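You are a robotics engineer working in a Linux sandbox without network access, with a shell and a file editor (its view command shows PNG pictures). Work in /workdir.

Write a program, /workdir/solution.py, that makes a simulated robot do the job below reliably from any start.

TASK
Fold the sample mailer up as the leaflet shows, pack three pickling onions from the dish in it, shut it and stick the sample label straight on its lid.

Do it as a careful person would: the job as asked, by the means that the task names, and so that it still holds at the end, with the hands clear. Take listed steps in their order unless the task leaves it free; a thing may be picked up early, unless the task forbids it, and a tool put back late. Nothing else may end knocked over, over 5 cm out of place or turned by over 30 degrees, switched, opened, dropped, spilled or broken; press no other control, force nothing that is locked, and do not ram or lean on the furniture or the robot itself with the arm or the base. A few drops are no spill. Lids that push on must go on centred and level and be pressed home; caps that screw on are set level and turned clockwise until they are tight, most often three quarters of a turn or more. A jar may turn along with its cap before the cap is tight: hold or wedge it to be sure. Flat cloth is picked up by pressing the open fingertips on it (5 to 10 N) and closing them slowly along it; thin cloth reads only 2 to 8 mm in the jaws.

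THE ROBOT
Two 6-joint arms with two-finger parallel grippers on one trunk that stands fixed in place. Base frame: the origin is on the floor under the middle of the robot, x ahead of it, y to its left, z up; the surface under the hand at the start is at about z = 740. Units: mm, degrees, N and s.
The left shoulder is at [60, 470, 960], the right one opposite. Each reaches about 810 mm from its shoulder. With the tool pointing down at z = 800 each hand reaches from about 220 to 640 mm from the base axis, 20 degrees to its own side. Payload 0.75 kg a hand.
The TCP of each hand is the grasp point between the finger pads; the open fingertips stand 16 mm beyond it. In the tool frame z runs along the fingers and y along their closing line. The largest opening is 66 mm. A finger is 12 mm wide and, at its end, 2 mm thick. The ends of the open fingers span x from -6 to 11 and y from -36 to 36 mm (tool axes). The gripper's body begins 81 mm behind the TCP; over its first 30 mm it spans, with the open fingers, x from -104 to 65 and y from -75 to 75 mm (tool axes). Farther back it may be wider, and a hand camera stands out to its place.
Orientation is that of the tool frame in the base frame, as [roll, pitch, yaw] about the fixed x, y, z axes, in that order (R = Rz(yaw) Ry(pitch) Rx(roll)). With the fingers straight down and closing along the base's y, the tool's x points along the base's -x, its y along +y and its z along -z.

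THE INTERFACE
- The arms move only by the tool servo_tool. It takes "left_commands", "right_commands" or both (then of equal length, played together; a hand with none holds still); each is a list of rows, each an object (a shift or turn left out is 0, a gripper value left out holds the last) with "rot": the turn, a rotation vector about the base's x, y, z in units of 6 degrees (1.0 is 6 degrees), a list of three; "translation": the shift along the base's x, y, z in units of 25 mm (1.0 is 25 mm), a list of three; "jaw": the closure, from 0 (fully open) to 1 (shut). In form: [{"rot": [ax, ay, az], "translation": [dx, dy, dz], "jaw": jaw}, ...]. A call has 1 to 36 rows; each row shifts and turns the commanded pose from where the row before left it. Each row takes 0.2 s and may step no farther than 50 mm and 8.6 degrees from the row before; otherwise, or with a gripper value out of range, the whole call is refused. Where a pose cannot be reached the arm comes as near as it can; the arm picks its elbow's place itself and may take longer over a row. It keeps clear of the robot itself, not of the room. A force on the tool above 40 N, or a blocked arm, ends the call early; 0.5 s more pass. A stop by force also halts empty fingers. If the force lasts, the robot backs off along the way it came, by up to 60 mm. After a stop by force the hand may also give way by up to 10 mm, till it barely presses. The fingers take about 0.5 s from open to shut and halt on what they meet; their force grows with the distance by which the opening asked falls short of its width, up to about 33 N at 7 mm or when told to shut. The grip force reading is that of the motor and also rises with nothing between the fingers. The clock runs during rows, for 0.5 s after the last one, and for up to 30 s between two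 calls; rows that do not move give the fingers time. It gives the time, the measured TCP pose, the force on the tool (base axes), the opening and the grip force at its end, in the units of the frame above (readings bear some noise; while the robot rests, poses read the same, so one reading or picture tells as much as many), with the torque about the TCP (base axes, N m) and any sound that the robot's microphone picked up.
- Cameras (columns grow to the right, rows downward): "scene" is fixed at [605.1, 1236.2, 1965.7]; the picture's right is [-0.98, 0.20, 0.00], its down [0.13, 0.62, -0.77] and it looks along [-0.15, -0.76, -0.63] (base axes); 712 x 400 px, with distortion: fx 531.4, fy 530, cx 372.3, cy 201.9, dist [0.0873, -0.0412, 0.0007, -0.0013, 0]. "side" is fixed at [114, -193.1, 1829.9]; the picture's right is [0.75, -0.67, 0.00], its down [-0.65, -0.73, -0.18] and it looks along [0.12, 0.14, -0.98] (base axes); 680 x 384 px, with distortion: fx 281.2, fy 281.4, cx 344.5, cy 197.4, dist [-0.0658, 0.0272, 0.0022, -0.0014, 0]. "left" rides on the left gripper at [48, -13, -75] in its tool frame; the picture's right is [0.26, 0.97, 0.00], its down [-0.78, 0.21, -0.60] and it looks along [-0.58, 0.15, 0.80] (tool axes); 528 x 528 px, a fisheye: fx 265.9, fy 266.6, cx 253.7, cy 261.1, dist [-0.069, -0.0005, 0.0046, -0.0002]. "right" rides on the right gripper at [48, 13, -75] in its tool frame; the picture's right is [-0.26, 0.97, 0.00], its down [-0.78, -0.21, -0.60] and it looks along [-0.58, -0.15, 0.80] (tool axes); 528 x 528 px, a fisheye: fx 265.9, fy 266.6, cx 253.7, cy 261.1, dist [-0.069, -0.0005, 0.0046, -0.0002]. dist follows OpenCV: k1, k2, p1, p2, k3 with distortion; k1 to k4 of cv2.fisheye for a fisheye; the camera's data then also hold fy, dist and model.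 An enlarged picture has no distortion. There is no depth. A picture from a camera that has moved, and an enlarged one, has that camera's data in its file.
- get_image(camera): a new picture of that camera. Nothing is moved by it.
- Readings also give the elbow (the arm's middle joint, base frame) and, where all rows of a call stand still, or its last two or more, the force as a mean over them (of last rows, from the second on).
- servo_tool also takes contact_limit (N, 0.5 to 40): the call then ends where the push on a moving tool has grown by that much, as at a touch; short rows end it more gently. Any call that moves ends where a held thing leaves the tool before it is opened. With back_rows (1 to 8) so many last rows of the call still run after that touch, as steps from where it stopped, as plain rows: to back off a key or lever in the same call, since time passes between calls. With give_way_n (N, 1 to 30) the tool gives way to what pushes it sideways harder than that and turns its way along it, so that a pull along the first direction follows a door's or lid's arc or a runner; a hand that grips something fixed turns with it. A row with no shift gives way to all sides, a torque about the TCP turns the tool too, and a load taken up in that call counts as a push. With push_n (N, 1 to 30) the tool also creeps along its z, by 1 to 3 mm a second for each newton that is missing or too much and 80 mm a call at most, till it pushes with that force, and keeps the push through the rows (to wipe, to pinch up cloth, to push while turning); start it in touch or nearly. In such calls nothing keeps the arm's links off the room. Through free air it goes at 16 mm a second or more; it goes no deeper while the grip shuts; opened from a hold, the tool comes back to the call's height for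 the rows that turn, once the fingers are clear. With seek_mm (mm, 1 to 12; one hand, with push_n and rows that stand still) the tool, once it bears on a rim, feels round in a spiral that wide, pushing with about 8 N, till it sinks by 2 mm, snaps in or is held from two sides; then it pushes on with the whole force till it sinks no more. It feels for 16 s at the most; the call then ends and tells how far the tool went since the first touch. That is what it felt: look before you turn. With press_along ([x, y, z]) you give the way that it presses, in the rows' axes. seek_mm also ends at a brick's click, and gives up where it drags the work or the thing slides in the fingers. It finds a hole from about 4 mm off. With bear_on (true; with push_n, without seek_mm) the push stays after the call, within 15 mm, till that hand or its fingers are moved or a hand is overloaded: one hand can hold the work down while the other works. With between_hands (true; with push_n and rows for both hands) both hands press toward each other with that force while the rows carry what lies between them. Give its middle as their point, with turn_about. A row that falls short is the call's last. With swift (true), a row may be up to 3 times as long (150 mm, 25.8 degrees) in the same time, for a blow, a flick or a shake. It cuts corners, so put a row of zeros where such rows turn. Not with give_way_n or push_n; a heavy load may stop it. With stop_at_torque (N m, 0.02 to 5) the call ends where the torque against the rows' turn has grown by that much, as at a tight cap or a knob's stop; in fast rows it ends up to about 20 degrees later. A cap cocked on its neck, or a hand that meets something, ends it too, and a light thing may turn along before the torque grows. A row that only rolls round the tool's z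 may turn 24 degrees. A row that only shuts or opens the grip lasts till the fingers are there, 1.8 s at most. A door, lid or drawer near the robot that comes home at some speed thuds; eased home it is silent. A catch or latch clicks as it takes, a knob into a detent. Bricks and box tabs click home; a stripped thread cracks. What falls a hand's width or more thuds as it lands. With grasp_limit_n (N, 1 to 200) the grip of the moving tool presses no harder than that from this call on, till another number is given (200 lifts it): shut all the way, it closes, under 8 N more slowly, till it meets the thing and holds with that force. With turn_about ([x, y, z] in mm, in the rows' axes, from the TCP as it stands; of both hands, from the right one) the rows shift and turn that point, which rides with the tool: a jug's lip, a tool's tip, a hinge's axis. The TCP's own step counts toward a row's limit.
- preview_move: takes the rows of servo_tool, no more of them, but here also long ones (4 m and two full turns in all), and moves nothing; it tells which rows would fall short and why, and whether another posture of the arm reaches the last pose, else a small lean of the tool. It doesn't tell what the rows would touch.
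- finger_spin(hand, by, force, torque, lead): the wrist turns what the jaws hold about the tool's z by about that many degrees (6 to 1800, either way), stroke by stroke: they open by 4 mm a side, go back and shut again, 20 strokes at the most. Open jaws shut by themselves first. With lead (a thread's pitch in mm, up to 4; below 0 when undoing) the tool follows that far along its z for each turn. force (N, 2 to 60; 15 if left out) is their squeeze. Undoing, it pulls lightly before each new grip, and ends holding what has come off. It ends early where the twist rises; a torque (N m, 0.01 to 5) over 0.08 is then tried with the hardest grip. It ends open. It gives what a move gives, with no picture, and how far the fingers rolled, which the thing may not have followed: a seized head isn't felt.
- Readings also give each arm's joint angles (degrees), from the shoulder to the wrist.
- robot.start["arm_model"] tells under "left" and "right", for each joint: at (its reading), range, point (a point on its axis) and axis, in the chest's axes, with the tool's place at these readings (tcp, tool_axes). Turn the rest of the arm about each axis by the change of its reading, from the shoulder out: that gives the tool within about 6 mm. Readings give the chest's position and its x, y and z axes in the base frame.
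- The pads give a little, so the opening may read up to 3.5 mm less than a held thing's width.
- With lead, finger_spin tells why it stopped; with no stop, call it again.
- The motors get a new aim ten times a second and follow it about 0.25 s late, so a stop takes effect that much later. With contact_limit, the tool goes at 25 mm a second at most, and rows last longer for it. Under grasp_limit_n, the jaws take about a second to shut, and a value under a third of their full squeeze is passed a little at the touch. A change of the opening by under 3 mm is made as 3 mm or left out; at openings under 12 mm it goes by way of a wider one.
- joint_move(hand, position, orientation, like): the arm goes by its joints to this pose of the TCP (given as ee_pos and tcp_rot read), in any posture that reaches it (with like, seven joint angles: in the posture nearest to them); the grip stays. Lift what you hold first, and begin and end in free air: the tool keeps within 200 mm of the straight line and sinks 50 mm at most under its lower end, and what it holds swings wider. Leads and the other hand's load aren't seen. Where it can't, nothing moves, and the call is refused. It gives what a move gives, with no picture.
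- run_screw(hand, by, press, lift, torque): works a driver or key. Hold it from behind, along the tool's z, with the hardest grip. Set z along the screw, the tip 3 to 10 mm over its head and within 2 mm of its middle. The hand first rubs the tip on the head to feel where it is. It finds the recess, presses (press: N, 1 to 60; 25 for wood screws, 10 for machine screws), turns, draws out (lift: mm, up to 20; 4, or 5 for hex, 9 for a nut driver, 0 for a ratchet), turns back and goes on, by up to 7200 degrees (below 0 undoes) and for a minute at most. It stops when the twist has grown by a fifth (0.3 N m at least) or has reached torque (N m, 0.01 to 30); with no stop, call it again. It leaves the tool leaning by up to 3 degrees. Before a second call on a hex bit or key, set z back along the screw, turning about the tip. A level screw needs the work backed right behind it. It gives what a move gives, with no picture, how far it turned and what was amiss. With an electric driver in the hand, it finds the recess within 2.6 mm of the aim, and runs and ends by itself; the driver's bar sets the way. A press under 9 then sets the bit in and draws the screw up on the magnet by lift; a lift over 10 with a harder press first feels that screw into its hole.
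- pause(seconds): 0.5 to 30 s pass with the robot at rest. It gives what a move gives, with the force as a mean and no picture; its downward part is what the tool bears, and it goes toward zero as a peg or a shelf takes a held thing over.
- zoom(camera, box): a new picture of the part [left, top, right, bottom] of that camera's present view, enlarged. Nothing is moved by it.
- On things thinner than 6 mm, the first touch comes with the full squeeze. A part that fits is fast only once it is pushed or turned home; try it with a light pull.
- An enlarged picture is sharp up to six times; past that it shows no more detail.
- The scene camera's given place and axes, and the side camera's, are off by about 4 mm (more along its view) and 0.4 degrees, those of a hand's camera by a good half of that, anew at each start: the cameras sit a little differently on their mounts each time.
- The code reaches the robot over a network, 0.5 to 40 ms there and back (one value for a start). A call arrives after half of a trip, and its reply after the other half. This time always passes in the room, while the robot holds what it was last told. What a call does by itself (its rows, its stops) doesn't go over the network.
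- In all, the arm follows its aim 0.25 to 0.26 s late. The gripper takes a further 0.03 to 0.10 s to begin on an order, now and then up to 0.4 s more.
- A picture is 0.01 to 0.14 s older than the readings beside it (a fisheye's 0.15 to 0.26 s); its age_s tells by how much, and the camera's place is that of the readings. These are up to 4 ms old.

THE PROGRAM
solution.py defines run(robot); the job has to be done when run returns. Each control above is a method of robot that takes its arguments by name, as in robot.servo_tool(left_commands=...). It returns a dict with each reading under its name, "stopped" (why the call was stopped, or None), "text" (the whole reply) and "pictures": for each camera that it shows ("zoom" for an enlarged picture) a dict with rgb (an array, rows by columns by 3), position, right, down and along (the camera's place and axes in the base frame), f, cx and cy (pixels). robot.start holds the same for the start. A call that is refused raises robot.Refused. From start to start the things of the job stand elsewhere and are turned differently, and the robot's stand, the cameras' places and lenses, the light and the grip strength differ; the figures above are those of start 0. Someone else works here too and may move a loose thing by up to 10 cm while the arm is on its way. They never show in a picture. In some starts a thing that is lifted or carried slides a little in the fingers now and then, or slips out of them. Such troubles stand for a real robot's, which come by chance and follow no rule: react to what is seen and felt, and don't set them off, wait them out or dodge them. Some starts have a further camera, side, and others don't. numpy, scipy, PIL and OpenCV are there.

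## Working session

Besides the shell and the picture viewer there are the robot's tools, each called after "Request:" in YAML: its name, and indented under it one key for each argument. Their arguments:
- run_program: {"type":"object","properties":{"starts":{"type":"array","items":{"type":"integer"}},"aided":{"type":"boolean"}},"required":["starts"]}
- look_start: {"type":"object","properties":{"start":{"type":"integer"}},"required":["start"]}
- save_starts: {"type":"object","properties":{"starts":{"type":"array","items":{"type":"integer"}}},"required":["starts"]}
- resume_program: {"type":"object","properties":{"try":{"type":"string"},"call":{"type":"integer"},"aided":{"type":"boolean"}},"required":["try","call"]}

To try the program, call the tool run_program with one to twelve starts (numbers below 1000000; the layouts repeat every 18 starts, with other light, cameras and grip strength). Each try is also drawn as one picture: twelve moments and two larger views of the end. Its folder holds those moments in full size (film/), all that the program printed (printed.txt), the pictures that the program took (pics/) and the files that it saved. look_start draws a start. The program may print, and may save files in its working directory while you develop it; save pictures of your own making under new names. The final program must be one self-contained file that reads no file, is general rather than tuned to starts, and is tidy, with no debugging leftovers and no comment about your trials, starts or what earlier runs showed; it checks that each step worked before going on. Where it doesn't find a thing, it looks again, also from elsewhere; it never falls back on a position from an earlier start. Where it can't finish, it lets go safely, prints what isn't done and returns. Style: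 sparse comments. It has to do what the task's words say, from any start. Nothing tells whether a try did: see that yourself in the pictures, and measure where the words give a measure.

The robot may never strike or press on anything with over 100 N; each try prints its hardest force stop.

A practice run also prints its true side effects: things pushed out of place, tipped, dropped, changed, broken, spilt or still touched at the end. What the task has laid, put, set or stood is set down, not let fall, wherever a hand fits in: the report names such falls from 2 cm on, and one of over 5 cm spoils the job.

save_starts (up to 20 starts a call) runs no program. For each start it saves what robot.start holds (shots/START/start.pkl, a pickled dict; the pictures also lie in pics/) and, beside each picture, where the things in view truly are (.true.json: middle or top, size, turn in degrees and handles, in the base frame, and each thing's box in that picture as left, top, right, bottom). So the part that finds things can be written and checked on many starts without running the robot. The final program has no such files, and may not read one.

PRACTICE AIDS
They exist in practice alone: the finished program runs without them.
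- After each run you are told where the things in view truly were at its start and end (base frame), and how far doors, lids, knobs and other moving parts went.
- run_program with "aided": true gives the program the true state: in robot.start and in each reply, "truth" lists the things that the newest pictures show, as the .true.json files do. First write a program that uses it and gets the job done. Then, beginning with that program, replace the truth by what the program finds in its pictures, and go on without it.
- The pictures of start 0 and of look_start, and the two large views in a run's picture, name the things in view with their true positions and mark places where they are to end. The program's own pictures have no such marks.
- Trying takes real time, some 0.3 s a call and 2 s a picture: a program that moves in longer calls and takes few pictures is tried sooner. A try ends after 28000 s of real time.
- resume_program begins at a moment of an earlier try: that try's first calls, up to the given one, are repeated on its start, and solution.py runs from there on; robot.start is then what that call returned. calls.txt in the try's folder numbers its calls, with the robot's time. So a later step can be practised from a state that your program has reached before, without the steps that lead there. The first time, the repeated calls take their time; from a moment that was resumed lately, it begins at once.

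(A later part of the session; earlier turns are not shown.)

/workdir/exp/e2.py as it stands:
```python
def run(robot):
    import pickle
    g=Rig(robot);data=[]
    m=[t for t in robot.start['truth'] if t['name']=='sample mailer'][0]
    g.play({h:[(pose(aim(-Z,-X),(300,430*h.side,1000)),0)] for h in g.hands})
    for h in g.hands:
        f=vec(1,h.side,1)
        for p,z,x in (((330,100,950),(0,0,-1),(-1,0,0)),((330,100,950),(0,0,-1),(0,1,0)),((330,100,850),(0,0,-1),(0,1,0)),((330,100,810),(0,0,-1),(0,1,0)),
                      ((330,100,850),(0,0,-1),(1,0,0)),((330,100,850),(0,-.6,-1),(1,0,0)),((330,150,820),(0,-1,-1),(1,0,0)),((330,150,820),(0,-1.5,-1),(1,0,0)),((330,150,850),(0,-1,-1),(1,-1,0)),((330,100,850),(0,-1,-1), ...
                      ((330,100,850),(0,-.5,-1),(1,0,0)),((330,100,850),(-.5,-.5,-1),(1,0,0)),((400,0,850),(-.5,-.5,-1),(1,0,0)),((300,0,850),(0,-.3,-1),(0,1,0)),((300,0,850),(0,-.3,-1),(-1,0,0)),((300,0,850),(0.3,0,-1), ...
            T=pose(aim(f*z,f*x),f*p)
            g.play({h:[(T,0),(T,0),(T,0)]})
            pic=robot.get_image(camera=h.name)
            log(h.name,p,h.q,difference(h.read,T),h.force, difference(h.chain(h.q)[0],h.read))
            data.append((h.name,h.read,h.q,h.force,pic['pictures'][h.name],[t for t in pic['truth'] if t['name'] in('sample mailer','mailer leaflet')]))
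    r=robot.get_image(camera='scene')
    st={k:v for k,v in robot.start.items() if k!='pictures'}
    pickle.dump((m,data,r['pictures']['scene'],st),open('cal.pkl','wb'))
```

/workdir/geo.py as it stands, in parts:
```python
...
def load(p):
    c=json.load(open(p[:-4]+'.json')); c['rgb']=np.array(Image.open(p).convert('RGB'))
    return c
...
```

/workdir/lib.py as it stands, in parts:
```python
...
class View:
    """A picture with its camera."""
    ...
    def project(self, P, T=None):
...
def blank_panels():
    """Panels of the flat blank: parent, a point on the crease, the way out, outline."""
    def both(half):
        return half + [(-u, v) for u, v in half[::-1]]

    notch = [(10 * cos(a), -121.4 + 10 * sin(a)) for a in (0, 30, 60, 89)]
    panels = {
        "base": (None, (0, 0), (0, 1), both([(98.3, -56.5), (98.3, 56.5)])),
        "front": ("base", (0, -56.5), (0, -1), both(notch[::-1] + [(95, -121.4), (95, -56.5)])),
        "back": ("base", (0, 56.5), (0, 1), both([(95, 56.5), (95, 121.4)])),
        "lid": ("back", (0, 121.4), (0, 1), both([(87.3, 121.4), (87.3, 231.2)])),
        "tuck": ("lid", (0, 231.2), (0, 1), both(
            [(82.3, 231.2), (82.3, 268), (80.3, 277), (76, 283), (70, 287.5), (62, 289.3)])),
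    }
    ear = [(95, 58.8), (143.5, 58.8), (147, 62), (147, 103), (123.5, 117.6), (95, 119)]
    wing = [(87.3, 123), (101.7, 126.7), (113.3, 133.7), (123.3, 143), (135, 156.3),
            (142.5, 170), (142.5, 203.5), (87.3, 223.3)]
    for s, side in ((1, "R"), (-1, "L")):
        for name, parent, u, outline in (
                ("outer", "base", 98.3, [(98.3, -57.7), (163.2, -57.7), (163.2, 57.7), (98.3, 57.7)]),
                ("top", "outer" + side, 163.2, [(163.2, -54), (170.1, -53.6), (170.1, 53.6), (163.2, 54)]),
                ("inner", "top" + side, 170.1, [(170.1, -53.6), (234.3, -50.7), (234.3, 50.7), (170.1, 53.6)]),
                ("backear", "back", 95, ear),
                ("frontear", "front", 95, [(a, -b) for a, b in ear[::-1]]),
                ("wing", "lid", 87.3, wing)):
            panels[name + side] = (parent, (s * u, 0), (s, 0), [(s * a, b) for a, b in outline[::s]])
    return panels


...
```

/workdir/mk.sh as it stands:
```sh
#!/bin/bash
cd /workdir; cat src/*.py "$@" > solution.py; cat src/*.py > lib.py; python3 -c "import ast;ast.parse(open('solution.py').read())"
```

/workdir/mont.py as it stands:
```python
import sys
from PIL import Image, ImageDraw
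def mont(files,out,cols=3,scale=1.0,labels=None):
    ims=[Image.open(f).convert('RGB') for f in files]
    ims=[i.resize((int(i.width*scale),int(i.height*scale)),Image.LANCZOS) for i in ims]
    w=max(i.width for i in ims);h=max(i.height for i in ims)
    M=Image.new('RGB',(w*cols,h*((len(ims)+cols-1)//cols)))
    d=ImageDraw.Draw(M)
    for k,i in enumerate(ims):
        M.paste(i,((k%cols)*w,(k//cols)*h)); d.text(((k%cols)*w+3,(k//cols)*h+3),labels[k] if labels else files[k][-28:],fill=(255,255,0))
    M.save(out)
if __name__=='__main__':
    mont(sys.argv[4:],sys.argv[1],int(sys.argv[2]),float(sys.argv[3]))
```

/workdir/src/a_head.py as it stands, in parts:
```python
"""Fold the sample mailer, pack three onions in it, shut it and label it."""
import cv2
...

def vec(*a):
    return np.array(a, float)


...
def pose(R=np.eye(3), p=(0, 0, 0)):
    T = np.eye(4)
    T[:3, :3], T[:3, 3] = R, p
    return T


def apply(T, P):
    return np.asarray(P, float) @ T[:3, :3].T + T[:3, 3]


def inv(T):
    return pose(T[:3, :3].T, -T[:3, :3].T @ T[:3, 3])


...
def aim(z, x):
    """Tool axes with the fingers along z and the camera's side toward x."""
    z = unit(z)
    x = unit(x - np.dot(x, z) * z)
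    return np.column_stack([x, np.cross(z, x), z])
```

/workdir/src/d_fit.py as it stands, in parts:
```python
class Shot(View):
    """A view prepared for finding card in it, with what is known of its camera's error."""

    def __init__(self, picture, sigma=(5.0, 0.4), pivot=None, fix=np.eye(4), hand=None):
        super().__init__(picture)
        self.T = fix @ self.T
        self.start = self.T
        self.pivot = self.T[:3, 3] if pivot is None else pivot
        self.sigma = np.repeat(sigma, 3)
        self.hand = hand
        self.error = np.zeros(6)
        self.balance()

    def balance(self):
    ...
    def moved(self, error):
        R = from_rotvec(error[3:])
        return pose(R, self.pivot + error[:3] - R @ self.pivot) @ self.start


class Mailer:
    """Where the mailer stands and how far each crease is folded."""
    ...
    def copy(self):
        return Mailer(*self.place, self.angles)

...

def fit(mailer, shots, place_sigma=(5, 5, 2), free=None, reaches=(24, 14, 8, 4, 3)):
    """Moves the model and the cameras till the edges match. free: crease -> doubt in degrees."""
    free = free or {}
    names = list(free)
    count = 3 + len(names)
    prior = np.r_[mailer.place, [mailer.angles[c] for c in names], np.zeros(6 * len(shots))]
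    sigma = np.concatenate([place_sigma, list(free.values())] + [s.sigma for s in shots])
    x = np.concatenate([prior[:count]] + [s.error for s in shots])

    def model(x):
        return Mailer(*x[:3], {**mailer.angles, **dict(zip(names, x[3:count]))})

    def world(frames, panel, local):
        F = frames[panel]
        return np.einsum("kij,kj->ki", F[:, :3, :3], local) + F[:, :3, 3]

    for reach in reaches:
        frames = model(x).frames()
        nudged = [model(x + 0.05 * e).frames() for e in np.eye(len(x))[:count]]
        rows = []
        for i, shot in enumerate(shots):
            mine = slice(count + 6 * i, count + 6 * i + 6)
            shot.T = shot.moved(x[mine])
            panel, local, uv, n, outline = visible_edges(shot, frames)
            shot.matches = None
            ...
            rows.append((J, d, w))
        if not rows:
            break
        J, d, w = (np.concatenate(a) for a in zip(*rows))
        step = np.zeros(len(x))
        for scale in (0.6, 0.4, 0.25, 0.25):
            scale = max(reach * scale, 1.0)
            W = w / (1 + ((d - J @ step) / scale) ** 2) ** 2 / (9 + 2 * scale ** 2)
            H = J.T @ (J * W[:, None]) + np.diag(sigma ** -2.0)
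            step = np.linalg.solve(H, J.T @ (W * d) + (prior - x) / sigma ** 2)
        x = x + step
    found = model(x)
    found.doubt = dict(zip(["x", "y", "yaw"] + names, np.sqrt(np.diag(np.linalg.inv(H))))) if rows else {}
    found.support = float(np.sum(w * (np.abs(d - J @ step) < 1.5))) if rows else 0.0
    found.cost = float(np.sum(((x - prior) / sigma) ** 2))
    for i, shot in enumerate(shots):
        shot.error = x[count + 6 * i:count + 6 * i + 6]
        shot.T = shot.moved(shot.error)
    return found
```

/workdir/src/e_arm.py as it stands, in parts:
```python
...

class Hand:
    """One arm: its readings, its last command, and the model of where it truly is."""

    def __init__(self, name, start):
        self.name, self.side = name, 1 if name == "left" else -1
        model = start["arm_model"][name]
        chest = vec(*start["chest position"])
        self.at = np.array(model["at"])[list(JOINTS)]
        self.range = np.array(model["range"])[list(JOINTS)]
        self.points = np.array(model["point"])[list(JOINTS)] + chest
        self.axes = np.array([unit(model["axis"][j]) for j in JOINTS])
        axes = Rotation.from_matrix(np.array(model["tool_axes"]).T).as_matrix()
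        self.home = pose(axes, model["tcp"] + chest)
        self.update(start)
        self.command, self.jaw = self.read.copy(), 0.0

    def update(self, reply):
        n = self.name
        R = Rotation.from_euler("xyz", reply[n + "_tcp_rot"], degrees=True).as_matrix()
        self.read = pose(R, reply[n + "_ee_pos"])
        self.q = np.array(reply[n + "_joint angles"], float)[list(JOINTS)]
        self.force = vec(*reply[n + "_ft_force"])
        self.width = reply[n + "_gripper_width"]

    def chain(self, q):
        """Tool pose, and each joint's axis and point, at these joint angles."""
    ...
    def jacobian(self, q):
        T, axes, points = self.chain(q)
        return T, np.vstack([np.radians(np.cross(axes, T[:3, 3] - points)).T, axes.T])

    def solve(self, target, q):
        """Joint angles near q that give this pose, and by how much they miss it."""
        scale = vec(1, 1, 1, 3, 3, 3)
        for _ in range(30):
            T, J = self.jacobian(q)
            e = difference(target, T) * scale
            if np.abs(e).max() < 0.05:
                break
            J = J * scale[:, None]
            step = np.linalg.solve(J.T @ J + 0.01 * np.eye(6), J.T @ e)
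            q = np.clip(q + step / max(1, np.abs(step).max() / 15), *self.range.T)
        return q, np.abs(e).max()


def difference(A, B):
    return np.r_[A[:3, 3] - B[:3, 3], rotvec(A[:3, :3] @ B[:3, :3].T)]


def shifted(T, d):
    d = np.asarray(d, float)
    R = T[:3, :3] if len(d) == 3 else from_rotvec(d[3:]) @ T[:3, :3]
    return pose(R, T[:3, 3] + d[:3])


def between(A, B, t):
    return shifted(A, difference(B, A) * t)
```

```bash
cd /workdir
python3 - <<'E'
s=open('src/d_fit.py').read()
s=s.replace('''    def __init__(self, picture, sigma=(5.0, 0.4), pivot=None, fix=np.eye(4), hand=None):
        super().__init__(picture)
        self.T = fix @ self.T
        self.start = self.T
        self.pivot = self.T[:3, 3] if pivot is None else pivot
        self.sigma = np.repeat(sigma, 3)
        self.hand = hand
        self.error = np.zeros(6)
        self.balance()
''','''    def __init__(self, picture, source=None, sigma=(0.7, 0.2)):
        super().__init__(picture)
        self.given, self.source, self.sigma = self.T, source, np.repeat(sigma, 3)
        self.state = source.state() if source else None
        self.place()
        self.balance()

    def place(self):
        """Puts the camera where the calibration of its source says."""
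        self.start, self.pivot, self.basis = self.given, self.given[:3, 3], None
        if self.source:
            self.start, self.pivot, self.basis = self.source.camera(self.given, self.state)
        self.T, self.error = self.start, np.zeros(6)
''')
s=s.replace('''    sigma = np.concatenate([place_sigma, list(free.values())] + [s.sigma for s in shots])
''','''    sigma = np.concatenate([place_sigma, list(free.values())] + [s.sigma for s in shots])
    spread = np.diag(sigma ** 2.0)
    bases = {}
    for i, shot in enumerate(shots):
        if shot.source:
            B = bases.setdefault(shot.source, np.zeros((len(sigma), shot.basis.shape[1])))
            B[count + 6 * i:count + 6 * i + 6] = shot.basis
    for source, B in bases.items():
        spread += B @ source.spread @ B.T
    stiffness = np.linalg.inv(spread)
''')
s=s.replace("np.diag(sigma ** -2.0)\n","stiffness\n").replace("+ (prior - x) / sigma ** 2)","+ stiffness @ (prior - x))")
s=s.replace("float(np.sum(((x - prior) / sigma) ** 2))","float((x - prior) @ stiffness @ (x - prior))")
s=s.replace("reaches=(24, 14, 8, 4, 3)):","reaches=(24, 14, 8, 4, 3), learn=False):")
s=s.replace('''        shot.T = shot.moved(shot.error)
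    return found''','''        shot.T = shot.moved(shot.error)
    if learn and rows:
        for source, B in bases.items():
            gain = source.spread @ B.T @ stiffness
            source.errors = source.errors + gain @ (x - prior)
            source.spread = source.spread - gain @ (spread - np.linalg.inv(H)) @ gain.T
    return found''')
open('src/d_fit.py','w').write(s)
s=open('src/e_arm.py').read()
s=s.replace('''        self.command, self.jaw = self.read.copy(), 0.0
''','''        self.command, self.jaw = self.read.copy(), 0.0
        self.q_command = self.q.copy()
        # Joint offsets, then the shift and turn of the camera on its mount.
        self.errors = np.zeros(12)
        self.spread = np.diag(vec(0.6, 0.8, 0.8, 2.5, 2.5, 3.5, 2.5, 2.5, 2.5, 0.25, 0.25, 0.25) ** 2)
        self.local, self.trim = np.zeros(6), np.zeros(6)
''')
s=s.replace('''    def solve(self''','''    def state(self):
        return self.q.copy(), self.read.copy()

    def corrected(self, q, read):
        return self.chain(q + self.errors[:6])[0] @ inv(self.chain(q)[0]) @ read

    def camera(self, given, state):
        """True camera pose, the TCP, and how both change with each calibration error."""
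        tool = self.corrected(*state)
        T = tool @ shifted(np.eye(4), self.errors[6:]) @ inv(state[1]) @ given
        J = self.jacobian(state[0] + self.errors[:6])[1]
        return T, tool[:3, 3], np.hstack([J, np.kron(np.eye(2), tool[:3, :3])])

    @property
    def T(self):
        """Where the tool truly is."""
        return shifted(self.corrected(self.q, self.read), self.local)

    def solve(self''')
s=s.replace('''class Hand:''','''class FixedCamera:
    """A room camera's error of place and aim."""

    def __init__(self):
        self.errors = np.zeros(6)
        self.spread = np.diag(np.repeat([5.0, 0.4], 3) ** 2)

    def state(self):
        return None

    def camera(self, given, state):
        T = shifted(given, self.errors)
        return T, T[:3, 3], np.eye(6)


class Hand:''')
open('src/e_arm.py','w').write(s)
E
cat > src/f_rig.py <<'E'

class Rig:
    """Both arms and the cameras; poses given to it are true ones in the base frame."""

    def __init__(self, robot):
        self.robot = robot
        self.left, self.right = Hand("left", robot.start), Hand("right", robot.start)
        self.hands = (self.left, self.right)
        self.sources = {name: FixedCamera() for name in robot.start["pictures"]}
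        self.sources.update(left=self.left, right=self.right)
        self.reply = robot.start

    def take(self, reply):
        self.reply = reply
        for hand in self.hands:
            hand.update(reply)
        return reply

    def wait(self, seconds=0.5):
        self.take(self.robot.pause(seconds=seconds))

    def shot(self, camera, box=None):
        if box is None:
            picture = self.robot.get_image(camera=camera)["pictures"][camera]
        else:
            picture = self.robot.zoom(camera=camera, box=[int(b) for b in box])["pictures"]["zoom"]
        source = self.sources[camera]
        return Shot(picture, source, (0.8, 0.2) if source in self.hands else (0.3, 0.02))

    def plan(self, paths, speed, spin):
        """Commanded poses, joint angles and jaw values, row by row, for paths played in step."""
        rows = {hand: [] for hand in paths}
        q = {h: h.q_command + h.errors[:6] for h in paths}
        here = {h: shifted(h.chain(q[h])[0], h.local - h.trim) for h in paths}
        jaw = {h: h.jaw for h in paths}
        for k in range(max(len(path) for path in paths.values())):
            goal = {}
            for hand, path in paths.items():
                step = path[min(k, len(path) - 1)]
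                goal[hand], jaw[hand] = step if isinstance(step, tuple) else (step, jaw[hand])
            way = [difference(goal[h], here[h]) for h in paths]
            count = max(max(np.linalg.norm(d[:3]) / speed, np.linalg.norm(d[3:]) / spin) for d in way)
            count = max(1, int(np.ceil(count)))
            for hand in paths:
                for t in np.arange(1, count + 1) / count:
                    target = shifted(between(here[hand], goal[hand], t), hand.trim - hand.local)
                    q[hand], miss = hand.solve(target, q[hand], hand.errors[:6])
                    if miss > 1.5:
                        raise OutOfReach(f"the {hand.name} hand can't reach {np.round(target[:3, 3])} ({np.round(q[hand])})")
                    motors = q[hand] - hand.errors[:6]
                    rows[hand].append((hand.chain(motors)[0], motors, jaw[hand]))
            here = goal
        return rows

    def move(self, paths, speed=30, spin=7, **options):
        """paths: hand -> poses, or (pose, jaw) pairs. Tells why it was stopped, if it was."""
        rows = self.plan(paths, speed, spin)
        for first in range(0, len(next(iter(rows.values()))), 36):
            commands = {}
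            for hand, path in rows.items():
                commands[hand.name + "_commands"] = steps = []
                for T, hand.q_command, hand.jaw in path[first:first + 36]:
                    d = difference(T, hand.command)
                    d /= max(1, np.linalg.norm(d[:3]) / 49, np.linalg.norm(d[3:]) / 8.5)
                    hand.command = shifted(hand.command, d)
                    steps.append({"translation": (d[:3] / 25).tolist(), "rot": (d[3:] / 6).tolist(), "jaw": float(hand.jaw)})
            reply = self.take(self.robot.servo_tool(**commands, **options))
            if reply["stopped"]:
                log("STOP", reply["stopped"])
                for hand in paths:
                    hand.command, hand.q_command, hand.trim = hand.read.copy(), hand.q.copy(), np.zeros(6)
                return reply["stopped"]
        return None

    def settle(self, goals, within=1.0, tries=4):
        """Trims the commands till the hands, in free air, truly stand at these poses."""
        for _ in range(tries):
            off = {hand: difference(T, hand.T) for hand, T in goals.items()}
            off = {hand: d for hand, d in off.items() if np.abs(d[:3]).max() > within}
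            if not off:
                break
            for hand, d in off.items():
                before = hand.trim
                hand.trim = np.clip(before + d * vec(1, 1, 1, 0.5, 0.5, 0.5), -15, 15)
            self.move({hand: [goals[hand]] for hand in off})

E
python3 - <<'E'
s=open('/workdir/src/a_head.py').read()
s=s.replace('''def vec(''','''class OutOfReach(Failed):
    pass


def vec(''',1)
open('/workdir/src/a_head.py','w').write(s)
s=open('/workdir/src/e_arm.py').read()
s=s.replace("def solve(self, target, q):","def solve(self, target, q, offset=0.0):").replace("q = np.clip(q + step / max(1, np.abs(step).max() / 15), *self.range.T)","q = np.clip(q + step / max(1, np.abs(step).max() / 15), *(self.range.T + [[2], [-2]] + offset))")
open('/workdir/src/e_arm.py','w').write(s)
E
cat > exp/dev.py <<'E'

import pickle, os
LOG = None
def log(*a):
    global LOG
    if LOG is None:
        LOG = open('log.txt', 'w')
    print(*[np.round(x,1) if isinstance(x,(float,np.floating)) else x for x in a], file=LOG, flush=True)
np.set_printoptions(precision=1, suppress=True, linewidth=200)
TRUE_NAMES = {'front wall':'front','back wall':'back','lid':'lid','tuck flap':'tuck'}
for _s,_S in (('left','L'),('right','R')):
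    for _a,_b in (('outer wall','outer'),('wall top','top'),('inner wall','inner'),('front ear','frontear'),('back ear','backear'),('lid wing','wing')):
        TRUE_NAMES[_s+' '+_a]=_b+_S
def truth(reply):
    out={}
    for t in reply.get('truth',[]):
        if t['name']=='sample mailer': out['at']=(*t['centre'],t['yaw'],t['tilt'])
        elif 'now' in t: out[TRUE_NAMES[t['name'][14:]]]=t['now']
    return out
def snap(g,tag,P=None,size=260,cams=('scene',)):
    from PIL import Image
    out={}
    for cam in cams:
        if cam in ('left','right'):
            r=g.robot.get_image(camera=cam);im=r['pictures'][cam]['rgb']
        else:
            v=View(g.views[cam]);c=v.project(P);s=size*v.f[0]/np.linalg.norm(P-v.T[:3,3])
            h,w=v.rgb.shape[:2]
            box=[max(0,c[0]-s*.7),max(0,c[1]-s*.5),min(w,c[0]+s*.7),min(h,c[1]+s*.5)]
            r=g.robot.zoom(camera=cam,box=[int(b) for b in box]);im=r['pictures']['zoom']['rgb']
        im=np.ascontiguousarray(im);cv2.putText(im,tag,(5,18),0,.6,(255,255,0),1,cv2.LINE_AA)
        snap.n=getattr(snap,'n',0)+1
        os.makedirs('snap',exist_ok=True);Image.fromarray(im).save(f'snap/{snap.n:03d}_{tag}_{cam}.png')
        out.update(truth(r))
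    log('  ',tag,out)
    return out
def calib(robot):
    g=Rig(robot);g.views=robot.start['pictures']
    t=truth(robot.start)['at'];M=Mailer(t[0],t[1],t[3])
    g.move({h:[pose(aim(-Z,-X),(300,330*h.side,980))] for h in g.hands})
    shots=[g.shot(c) for c in g.sources if c not in('left','right')]
    for P,z,x in (((330,130,900),(0,0,-1),(-1,0,0)),((330,130,860),(0,-.2,-1),(0,1,0)),((330,130,840),(0,-.6,-1),(1,.8,0)),((330,130,860),(0,-.2,-1),(0,1,0)),((300,130,860),(-.3,-.5,-1),(-1,0,0)),((300,130,860),(.4,0,-1),(-1,-1,0))):
        g.move({h:[pose(aim(vec(1,h.side,1)*z,vec(1,h.side,1)*x),vec(1,h.side,1)*P)]*2 for h in g.hands})
        shots+=[g.shot(h.name) for h in g.hands]
    first={s:s.spread for s in g.sources.values()}
    for k in range(2):
        for s in first: s.spread=first[s]
        for s in shots: s.place()
        M=fit(M,shots,reaches=(40,30,20,10,5,3) if k==0 else (6,3,3),learn=True)
        log(M.place,M.support,M.cost,g.left.errors,g.right.errors)
    log(np.sqrt(np.diag(g.left.spread)))
    for s in shots: log(s.error)
    return g,M
def save(g,M,name):
    r=g.robot;g.robot=None
    def flat(o): return {k:v for k,v in o.__dict__.items()}
    pickle.dump(dict(views=g.views,M=flat(M),src={k:flat(v) for k,v in g.sources.items()}),open(name+'.pkl','wb'))
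    g.robot=r;log('saved',name,'t',g.reply['time'])
def restore(robot,path):
    d=pickle.load(open(path,'rb'))
    g=Rig.__new__(Rig);g.robot=robot;g.views=d['views'];g.sources={}
    for k,v in d['src'].items():
        c=Hand if k in('left','right') else FixedCamera
        o=c.__new__(c);o.__dict__.update(v);g.sources[k]=o
    g.left,g.right=g.sources['left'],g.sources['right'];g.hands=(g.left,g.right)
    M=Mailer(0,0,0);M.__dict__.update(d['M'])
    g.wait()
    return g,M
E
cat > exp/e3.py <<'E'

def run(robot):
    g,M=calib(robot)
    L,R=g.hands
    def P(p,z,x): return M.T@pose(aim(vec(*z),vec(*x)),p)
    hold=lambda w:P((-50,0,w),(.35,0,-1),(0,-1,0))
    tool=lambda u,w:P((u,0,w),(-1,0,-1),(0,-1,0))
    g.move({L:[(hold(80),1),hold(30)],R:[(tool(280,80),1),tool(270,30)]})
    g.settle({L:hold(30),R:tool(270,30)})
    g.wait()
    save(g,M,'s0')
    for w in range(26,0,-2):
        g.move({L:[hold(w)],R:[tool(270,w-3)]})
        log(w,(inv(M.T)@L.T)[:3,3],L.force,(inv(M.T)@R.T)[:3,3],R.force)
    snap(g,'down',apply(M.T,(240,0,0)),120,('scene','right','left'))
E
./mk.sh exp/dev.py exp/e3.py
```

```text
(no output)
```

Request:
run_program:
  starts: [7]
  aided: true

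```text
start 7: the program ran to its end; ended at 38 s after 43 calls; force stops 0; side effects: ship box is still touched; picture: runs/008_start7/film.png
truly, at the start (base frame, mm): sample mailer middle [338.0, -23.0, 741.0], turned -60.0 degrees; pickling onion middle [272.0, 278.0, 764.0], turned -90.0 degrees; sample mailer inside top [341.0, -21.0, 743.0], turned -60.0 degrees; pickling onion middle [348.0, 272.0, 765.0], turned -90.0 degrees; pickling onion middle [424.0, 277.0, 763.0], turned -90.0 degrees; sample label middle [338.0, -425.0, 815.0], turned -69.0 degrees; sample mailer front wall middle [261.0, -67.0, 741.0], turned to 0.0 degrees (shut 90.0, open 0.0); sample mailer right outer wall middle [403.0, -136.0, 741.0], turned to -0.0 degrees (shut 90.0, open 0.0); sample mailer right front ear middle [322.0, -170.0, 741.0], turned to -0.0 degrees (shut 90.0, open 0.0); dish middle [348.0, 277.0, 749.0], turned -90.0 degrees; sample mailer right wall top middle [421.0, -167.0, 741.0], turned to 0.0 degrees (shut 90.0, open 0.0); sample mailer left back ear middle [353.0, 125.0, 741.0], turned to 0.0 degrees (shut 90.0, open 0.0); sample mailer left lid wing middle [435.0, 162.0, 741.0], turned to 0.0 degrees (shut 90.0, open 0.0); sample mailer back wall middle [415.0, 22.0, 741.0], turned to -0.0 degrees (shut 90.0, open 0.0); sample mailer right back ear middle [473.0, -83.0, 741.0], turned to 0.0 degrees (shut 90.0, open 0.0); sample mailer right inner wall middle [439.0, -198.0, 741.0], turned to 0.0 degrees (shut 90.0, open 0.0)
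truly, at the end (base frame, mm): sample mailer middle [341.0, -29.0, 741.0], turned -60.0 degrees; pickling onion middle [272.0, 278.0, 764.0], turned -90.0 degrees; sample mailer inside top [345.0, -27.0, 743.0], turned -60.0 degrees; pickling onion middle [348.0, 272.0, 765.0], turned -90.0 degrees; pickling onion middle [424.0, 277.0, 763.0], turned -90.0 degrees; sample label middle [338.0, -425.0, 815.0], turned -69.0 degrees; sample mailer right inner wall middle [443.0, -204.0, 742.0], turned to -0.0 degrees (shut 90.0, open 0.0); sample mailer left outer wall middle [275.0, 84.0, 741.0], turned to 0.0 degrees (shut 90.0, open 0.0); sample mailer right wall top middle [425.0, -174.0, 742.0], turned to -0.0 degrees (shut 90.0, open 0.0); sample mailer back wall middle [418.0, 15.0, 742.0], turned to 0.0 degrees (shut 90.0, open 0.0); sample mailer front wall middle [265.0, -74.0, 742.0], turned to 0.0 degrees (shut 90.0, open 0.0); sample mailer left back ear middle [357.0, 118.0, 742.0], turned to 0.0 degrees (shut 90.0, open 0.0); sample mailer left front ear middle [205.0, 30.0, 742.0], turned to 0.0 degrees (shut 90.0, open 0.0); sample mailer left wall top middle [257.0, 115.0, 742.0], turned to -0.0 degrees (shut 90.0, open 0.0); sample mailer right outer wall middle [407.0, -143.0, 742.0], turned to 0.1 degrees (shut 90.0, open 0.0); sample mailer left inner wall middle [240.0, 145.0, 742.0], turned to -0.0 degrees (shut 90.0, open 0.0)
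truly, parts that move: sample mailer front wall turns from 90 (shut) to 0 (open) degrees: 0 at the start, 0 to 0 on the way, 0 at the end; sample mailer right outer wall turns from 90 (shut) to 0 (open) degrees: -0 at the start, -0 to 0.1 on the way, 0.1 at the end; sample mailer right front ear turns from 90 (shut) to 0 (open) degrees: -0 at the start, -0 to -0 on the way, -0 at the end; sample mailer right wall top turns from 90 (shut) to 0 (open) degrees: 0 at the start, 0 to 0 on the way, -0 at the end; sample mailer left back ear turns from 90 (shut) to 0 (open) degrees: 0 at the start, 0 to 0 on the way, 0 at the end; sample mailer left lid wing turns from 90 (shut) to 0 (open) degrees: 0 at the start, 0 to 0 on the way, 0 at the end; sample mailer back wall turns from 90 (shut) to 0 (open) degrees: -0 at the start, -0 to -0 on the way, 0 at the end; sample mailer right back ear turns from 90 (shut) to 0 (open) degrees: 0 at the start, 0 to 0 on the way, 0 at the end
```

```bash
cd /workdir; cat > last.sh <<'E'
#!/bin/bash
cd /workdir; d=$(ls -dt runs/*/ | head -1); echo $d; cat $d/log.txt | cut -c1-${W:-260} | tail -${N:-60}; tail -8 $d/printed.txt
[ -d $d/snap ] && python3 mont.py v/a.png ${1:-3} ${2:-0.9} $d/snap/*.png
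E
chmod +x last.sh; ./last.sh
```

```text
runs/008_start7/
[340.9 -23.7 -60.1] 2538.0 11.4 [-0.2 -0.2  0.6  1.2 -2.4  1.7 -2.   1.4  0.7 -0.2 -0.2 -0. ] [-0.4 -0.3 -0.1  2.2 -0.8 -4.   0.5  0.4  1.1 -0.2 -0.1 -0. ]
[341.2 -23.3 -60.1] 2544.0 2.1 [-0.3 -0.3  0.7  1.2 -2.4  1.6 -2.2  1.4  1.4 -0.2 -0.2 -0. ] [-0.4 -0.3 -0.1  2.3 -0.7 -4.1  0.3  0.3  1.8 -0.3 -0.1 -0. ]
[0.2 0.3 0.4 0.1 0.2 0.4 0.6 0.6 1.3 0.1 0.1 0.2]
[ 0.3  1.1  0.3 -0.  -0.1 -0.1]
[-0.3  0.2  1.5  0.  -0.  -0. ]
[ 0.1  0.7 -0.4  0.  -0.1  0. ]
[ 0.3 -0.3 -0.4  0.1  0.   0. ]
[-0.  -0.  -0.4 -0.1 -0.1  0.1]
[ 0.2  0.2 -0.4  0.1  0.1  0.1]
[-0.1  0.4 -0.5  0.  -0.  -0. ]
[ 0.   0.6 -0.2  0.  -0.   0.1]
[ 0.1  0.2 -0.3 -0.1 -0.1 -0. ]
[ 0.3  0.1 -0.3  0.1  0.1  0. ]
[-0.   0.  -0.3 -0.  -0.1 -0. ]
[ 0.2  0.3 -0.3  0.2  0.   0. ]
[ 0.4  0.7 -0.3  0.  -0.  -0.1]
[ 0.5 -0.1 -0.6  0.  -0.   0. ]
saved s0 t 28.5
26 [-50.5   0.2  24.8] [-3.8  7.3  3.9] [270.6   1.3  25.8] [-5.3 -0.9  4.1]
24 [-50.2   0.1  23.5] [-4.4  6.5  3.8] [270.8   1.1  23.3] [-4.1 -0.6  4. ]
22 [-49.1   0.5  22.6] [-2.1  3.8  4.4] [270.8   0.9  20.8] [-4.3 -1.   3.3]
20 [-49.2   0.4  20.8] [-2.1  3.9  3.7] [270.7   0.3  17.9] [-7.2 -1.3  4.1]
18 [-48.3   0.4  20.1] [-2.8  4.3  8. ] [270.7   0.7  16.2] [-4.6 -1.9  4.3]
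16 [-47.9   0.4  20. ] [-3.4  6.4  7.5] [270.8   0.8  15.7] [-4.4 -1.4  5.2]
14 [-47.2   0.4  20. ] [-4.8  9.2 12.3] [270.8   0.9  15.7] [-4.  -1.8  7.2]
12 [-46.2   0.4  19.7] [-4.4  8.1 14.1] [270.9   0.9  15.5] [-5.7 -3.4 10.9]
10 [-45.5   0.5  19.3] [-6.4  9.9 16.7] [271.1   1.   15.5] [-10.8  -2.9  15. ]
8 [-44.3   0.7  19.7] [-5.6 10.4 18.5] [271.2   1.   15.4] [-11.9  -6.5  18.2]
6 [-43.6   0.5  19.8] [-6.2 10.  21. ] [271.3   1.1  15.3] [-14.2  -7.2  20.7]
4 [-42.4   0.7  19.8] [-8.  12.  21.7] [271.4   1.1  15.2] [-16.8  -7.2  24.7]
2 [-41.4   0.8  19.5] [-6.3 10.1 22.3] [271.4   1.1  15. ] [-18.3  -9.3  27.7]
   down {'at': (341.0, -29.0, 741.0, -60.0, 0), 'innerR': -0.0, 'outerL': 0.0, 'topR': -0.0, 'back': 0.0, 'front': 0.0, 'backearL': 0.0, 'frontearL': 0.0, 'topL': -0.0, 'outerR': 0.1, 'innerL': -0.0}
```

View /workdir/v/a.png

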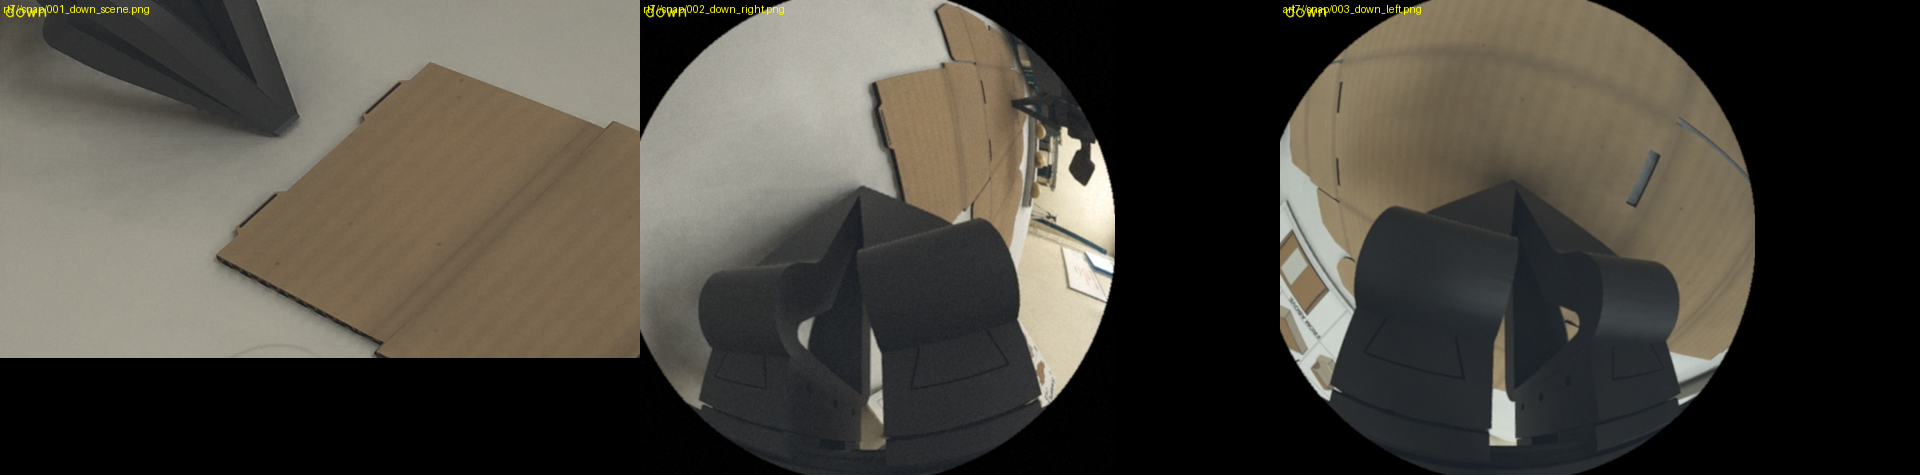

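```bash
cd /workdir; grep pause runs/008*/calls.txt
cat >> exp/dev.py <<'E'
REC=[]
_take=Rig.take
def take(self,reply):
    _take(self,reply)
    for h in self.hands: REC.append((h.name,h.q_command.copy(),h.q.copy(),h.force,np.array(reply[h.name+'_moment']),h.jacobian(h.q)[1],h.command.copy(),h.read.copy()))
    return reply
Rig.take=take
TIP=vec(2,0,17)
def tipat(M,p,z,x,tip=TIP):
    R=aim(vec(*z),vec(*x));return M.T@pose(R,vec(*p)-R@tip)
def tip(M,h,tip=TIP): return apply(inv(M.T)@h.T,tip)
def mf(M,h): return M.T[:3,:3].T@h.force
E
cat > exp/e4.py <<'E'

def run(robot):
    g,M=restore(robot,'/workdir/runs/008_start7/s0.pkl')
    L,R=g.hands
    hold=lambda w:tipat(M,(-20,0,w),(0.1,0,-1),(0,-1,0))
    tool=lambda u,w:tipat(M,(u,0,w),(-1,0,-1),(0,-1,0))
    g.move({L:[hold(12)],R:[tool(245,12)]})
    g.settle({L:hold(12),R:tool(245,12)})
    g.move({L:[hold(-8)],R:[tool(245,0)]},speed=5)
    at=apply(M.T,(220,0,10))
    def rep(t): log(t,tip(M,L),mf(M,L),tip(M,R),mf(M,R))
    rep('down');snap(g,'down',at,120)
    for u in (240,236,232,228,224):
        g.move({R:[tool(u,0)]},speed=4);rep(u)
    snap(g,'pushed',at,120)
    for w in (4,8,12,16,25):
        g.move({R:[tool(224,w)]},speed=4);rep(w)
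        snap(g,f'up{w}',at,120)
    pickle.dump(REC,open('rec.pkl','wb'))
E
./mk.sh exp/dev.py exp/e4.py
```

```text
27 28.5 s pause
```

Request:
resume_program:
  try: "008_start7"
  call: 27
  aided: true

```text
start 7: the program ran to its end; ended at 46 s after 24 calls; force stops 0; side effects: ship box is still touched; picture: runs/009_start7/film.png
truly, at the start (base frame, mm): sample mailer middle [338.0, -23.0, 741.0], turned -60.0 degrees; pickling onion middle [272.0, 278.0, 764.0], turned -90.0 degrees; sample mailer inside top [341.0, -21.0, 743.0], turned -60.0 degrees; pickling onion middle [348.0, 272.0, 765.0], turned -90.0 degrees; pickling onion middle [424.0, 277.0, 763.0], turned -90.0 degrees; sample label middle [338.0, -425.0, 815.0], turned -69.0 degrees; sample mailer front wall middle [261.0, -67.0, 741.0], turned to 0.0 degrees (shut 90.0, open 0.0); sample mailer right outer wall middle [403.0, -136.0, 741.0], turned to -0.0 degrees (shut 90.0, open 0.0); sample mailer right front ear middle [322.0, -170.0, 741.0], turned to -0.0 degrees (shut 90.0, open 0.0); dish middle [348.0, 277.0, 749.0], turned -90.0 degrees; sample mailer right wall top middle [421.0, -167.0, 741.0], turned to 0.0 degrees (shut 90.0, open 0.0); sample mailer left back ear middle [353.0, 125.0, 741.0], turned to 0.0 degrees (shut 90.0, open 0.0); sample mailer left lid wing middle [435.0, 162.0, 741.0], turned to 0.0 degrees (shut 90.0, open 0.0); sample mailer back wall middle [415.0, 22.0, 741.0], turned to -0.0 degrees (shut 90.0, open 0.0); sample mailer right back ear middle [473.0, -83.0, 741.0], turned to 0.0 degrees (shut 90.0, open 0.0); sample mailer right inner wall middle [439.0, -198.0, 741.0], turned to 0.0 degrees (shut 90.0, open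 0.0)
truly, at the end (base frame, mm): sample mailer middle [338.0, -23.0, 741.0], turned -60.0 degrees; pickling onion middle [272.0, 278.0, 764.0], turned -90.0 degrees; sample mailer inside top [341.0, -21.0, 743.0], turned -60.0 degrees; pickling onion middle [348.0, 272.0, 765.0], turned -90.0 degrees; pickling onion middle [424.0, 277.0, 763.0], turned -90.0 degrees; sample label middle [338.0, -425.0, 815.0], turned -69.0 degrees; sample mailer right inner wall middle [439.0, -198.0, 742.0], turned to 0.0 degrees (shut 90.0, open 0.0); sample mailer right wall top middle [421.0, -167.0, 741.0], turned to 0.0 degrees (shut 90.0, open 0.0); sample mailer back wall middle [415.0, 22.0, 741.0], turned to 0.0 degrees (shut 90.0, open 0.0); sample mailer front wall middle [261.0, -67.0, 742.0], turned to 0.0 degrees (shut 90.0, open 0.0); sample mailer right outer wall middle [403.0, -136.0, 741.0], turned to 0.0 degrees (shut 90.0, open 0.0); sample mailer left outer wall middle [272.0, 91.0, 741.0], turned to 0.0 degrees (shut 90.0, open 0.0); sample mailer left back ear middle [353.0, 125.0, 741.0], turned to 0.0 degrees (shut 90.0, open 0.0); sample mailer left front ear middle [202.0, 37.0, 742.0], turned to 0.0 degrees (shut 90.0, open 0.0); sample mailer left wall top middle [254.0, 122.0, 742.0], turned to -0.0 degrees (shut 90.0, open 0.0); sample mailer right front ear middle [322.0, -171.0, 742.0], turned to 0.0 degrees (shut 90.0, open 0.0)
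truly, parts that move: sample mailer front wall turns from 90 (shut) to 0 (open) degrees: 0 at the start, 0 to 0 on the way, 0 at the end; sample mailer right outer wall turns from 90 (shut) to 0 (open) degrees: -0 at the start, -0 to 0.1 on the way, 0 at the end; sample mailer right front ear turns from 90 (shut) to 0 (open) degrees: -0 at the start, -0 to -0 on the way, 0 at the end; sample mailer right wall top turns from 90 (shut) to 0 (open) degrees: 0 at the start, 0 to 0 on the way, 0 at the end; sample mailer left back ear turns from 90 (shut) to 0 (open) degrees: 0 at the start, 0 to 0 on the way, 0 at the end; sample mailer left lid wing turns from 90 (shut) to 0 (open) degrees: 0 at the start, 0 to 0 on the way, 0 at the end; sample mailer back wall turns from 90 (shut) to 0 (open) degrees: -0 at the start, -0 to -0 on the way, 0 at the end; sample mailer right back ear turns from 90 (shut) to 0 (open) degrees: 0 at the start, 0 to 0 on the way, 0 at the end
```

```bash
cd /workdir; ./last.sh 4 0.7
```

```text
runs/009_start7/
down [-16.1   1.    4. ] [-1.   0.9  4.4] [244.6  -1.5   4.5] [-2.2 -8.3  4. ]
   down {'at': (338.0, -23.0, 741.0, -60.0, 0), 'innerR': -0.0, 'back': 0.0, 'topR': -0.0, 'front': 0.0, 'outerL': 0.0, 'outerR': 0.0, 'backearL': 0.0, 'frontearL': 0.0, 'topL': -0.0, 'backearR': 0.0}
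240 [-16.1   1.    3.8] [-3.2 -0.3  5.5] [242.3   0.9   3.7] [-1.4 -2.8  3.3]
236 [-16.1   1.1   3.8] [-3.1  0.2  6.3] [241.    2.1   3.4] [4.4 4.6 2. ]
232 [-16.1   1.1   3.8] [-2.1  0.4  6.1] [241.1   2.1   3.2] [6.8 6.7 3.7]
228 [-16.    1.2   3.8] [-3.1  0.4  7.1] [241.2   2.2   3.2] [7.5 6.1 4.6]
224 [-16.    1.2   3.8] [-3.  -0.4  7.1] [241.2   2.2   3.2] [9.3 5.7 3.8]
   pushed {'at': (338.0, -23.0, 741.0, -60.0, 0), 'innerR': -0.0, 'back': 0.0, 'topR': -0.0, 'front': 0.0, 'outerL': 0.0, 'outerR': 0.0, 'backearL': 0.0, 'frontearL': 0.0, 'topL': -0.0, 'backearR': 0.0}
4 [-16.    1.1   3.8] [-3.5  1.   7.8] [240.2   1.7   3.3] [ 8.1  8.8 -0.1]
   up4 {'at': (338.0, -23.0, 741.0, -60.0, 0), 'innerR': -0.0, 'topR': -0.0, 'back': 0.0, 'front': 0.0, 'outerL': 0.0, 'outerR': 0.0, 'backearL': 0.0, 'frontearL': 0.0, 'topL': -0.0, 'backearR': 0.0}
8 [-16.    1.1   3.8] [-4.4  0.4  6.9] [230.3   0.2   3.6] [ 5.3 10.4 -0.5]
   up8 {'at': (338.0, -23.0, 741.0, -60.0, 0), 'innerR': 0.0, 'topR': 0.0, 'back': 0.0, 'front': 0.0, 'outerL': 0.0, 'outerR': 0.1, 'backearL': 0.0, 'frontearL': 0.0, 'topL': -0.0, 'frontearR': 0.0}
12 [-16.    1.1   3.8] [-3.1  0.2  6.4] [229.7  -0.2   5.4] [ 4.5 10.1 -7.2]
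   up12 {'at': (338.0, -23.0, 741.0, -60.0, 0), 'innerR': -0.0, 'topR': 0.0, 'back': 0.0, 'front': 0.0, 'outerL': 0.0, 'outerR': 0.0, 'backearL': 0.0, 'frontearL': 0.0, 'topL': -0.0, 'frontearR': 0.0}
16 [-16.    1.1   3.8] [-3.7  0.2  7. ] [224.4  -0.4   9.6] [ 2.4 10.5 -7.9]
   up16 {'at': (338.0, -23.0, 741.0, -60.0, 0), 'innerR': 0.0, 'topR': 0.0, 'back': 0.0, 'front': 0.0, 'outerR': 0.0, 'outerL': 0.0, 'backearL': 0.0, 'frontearL': 0.0, 'topL': -0.0, 'frontearR': 0.0}
25 [-16.    1.1   3.8] [-3.  -0.4  7.1] [223.8  -1.   18.1] [ 2.7 11.4 -7.7]
   up25 {'at': (338.0, -23.0, 741.0, -60.0, 0), 'innerR': 0.0, 'topR': 0.0, 'back': 0.0, 'front': 0.0, 'outerR': 0.0, 'outerL': 0.0, 'backearL': 0.0, 'frontearL': 0.0, 'topL': -0.0, 'frontearR': 0.0}
```

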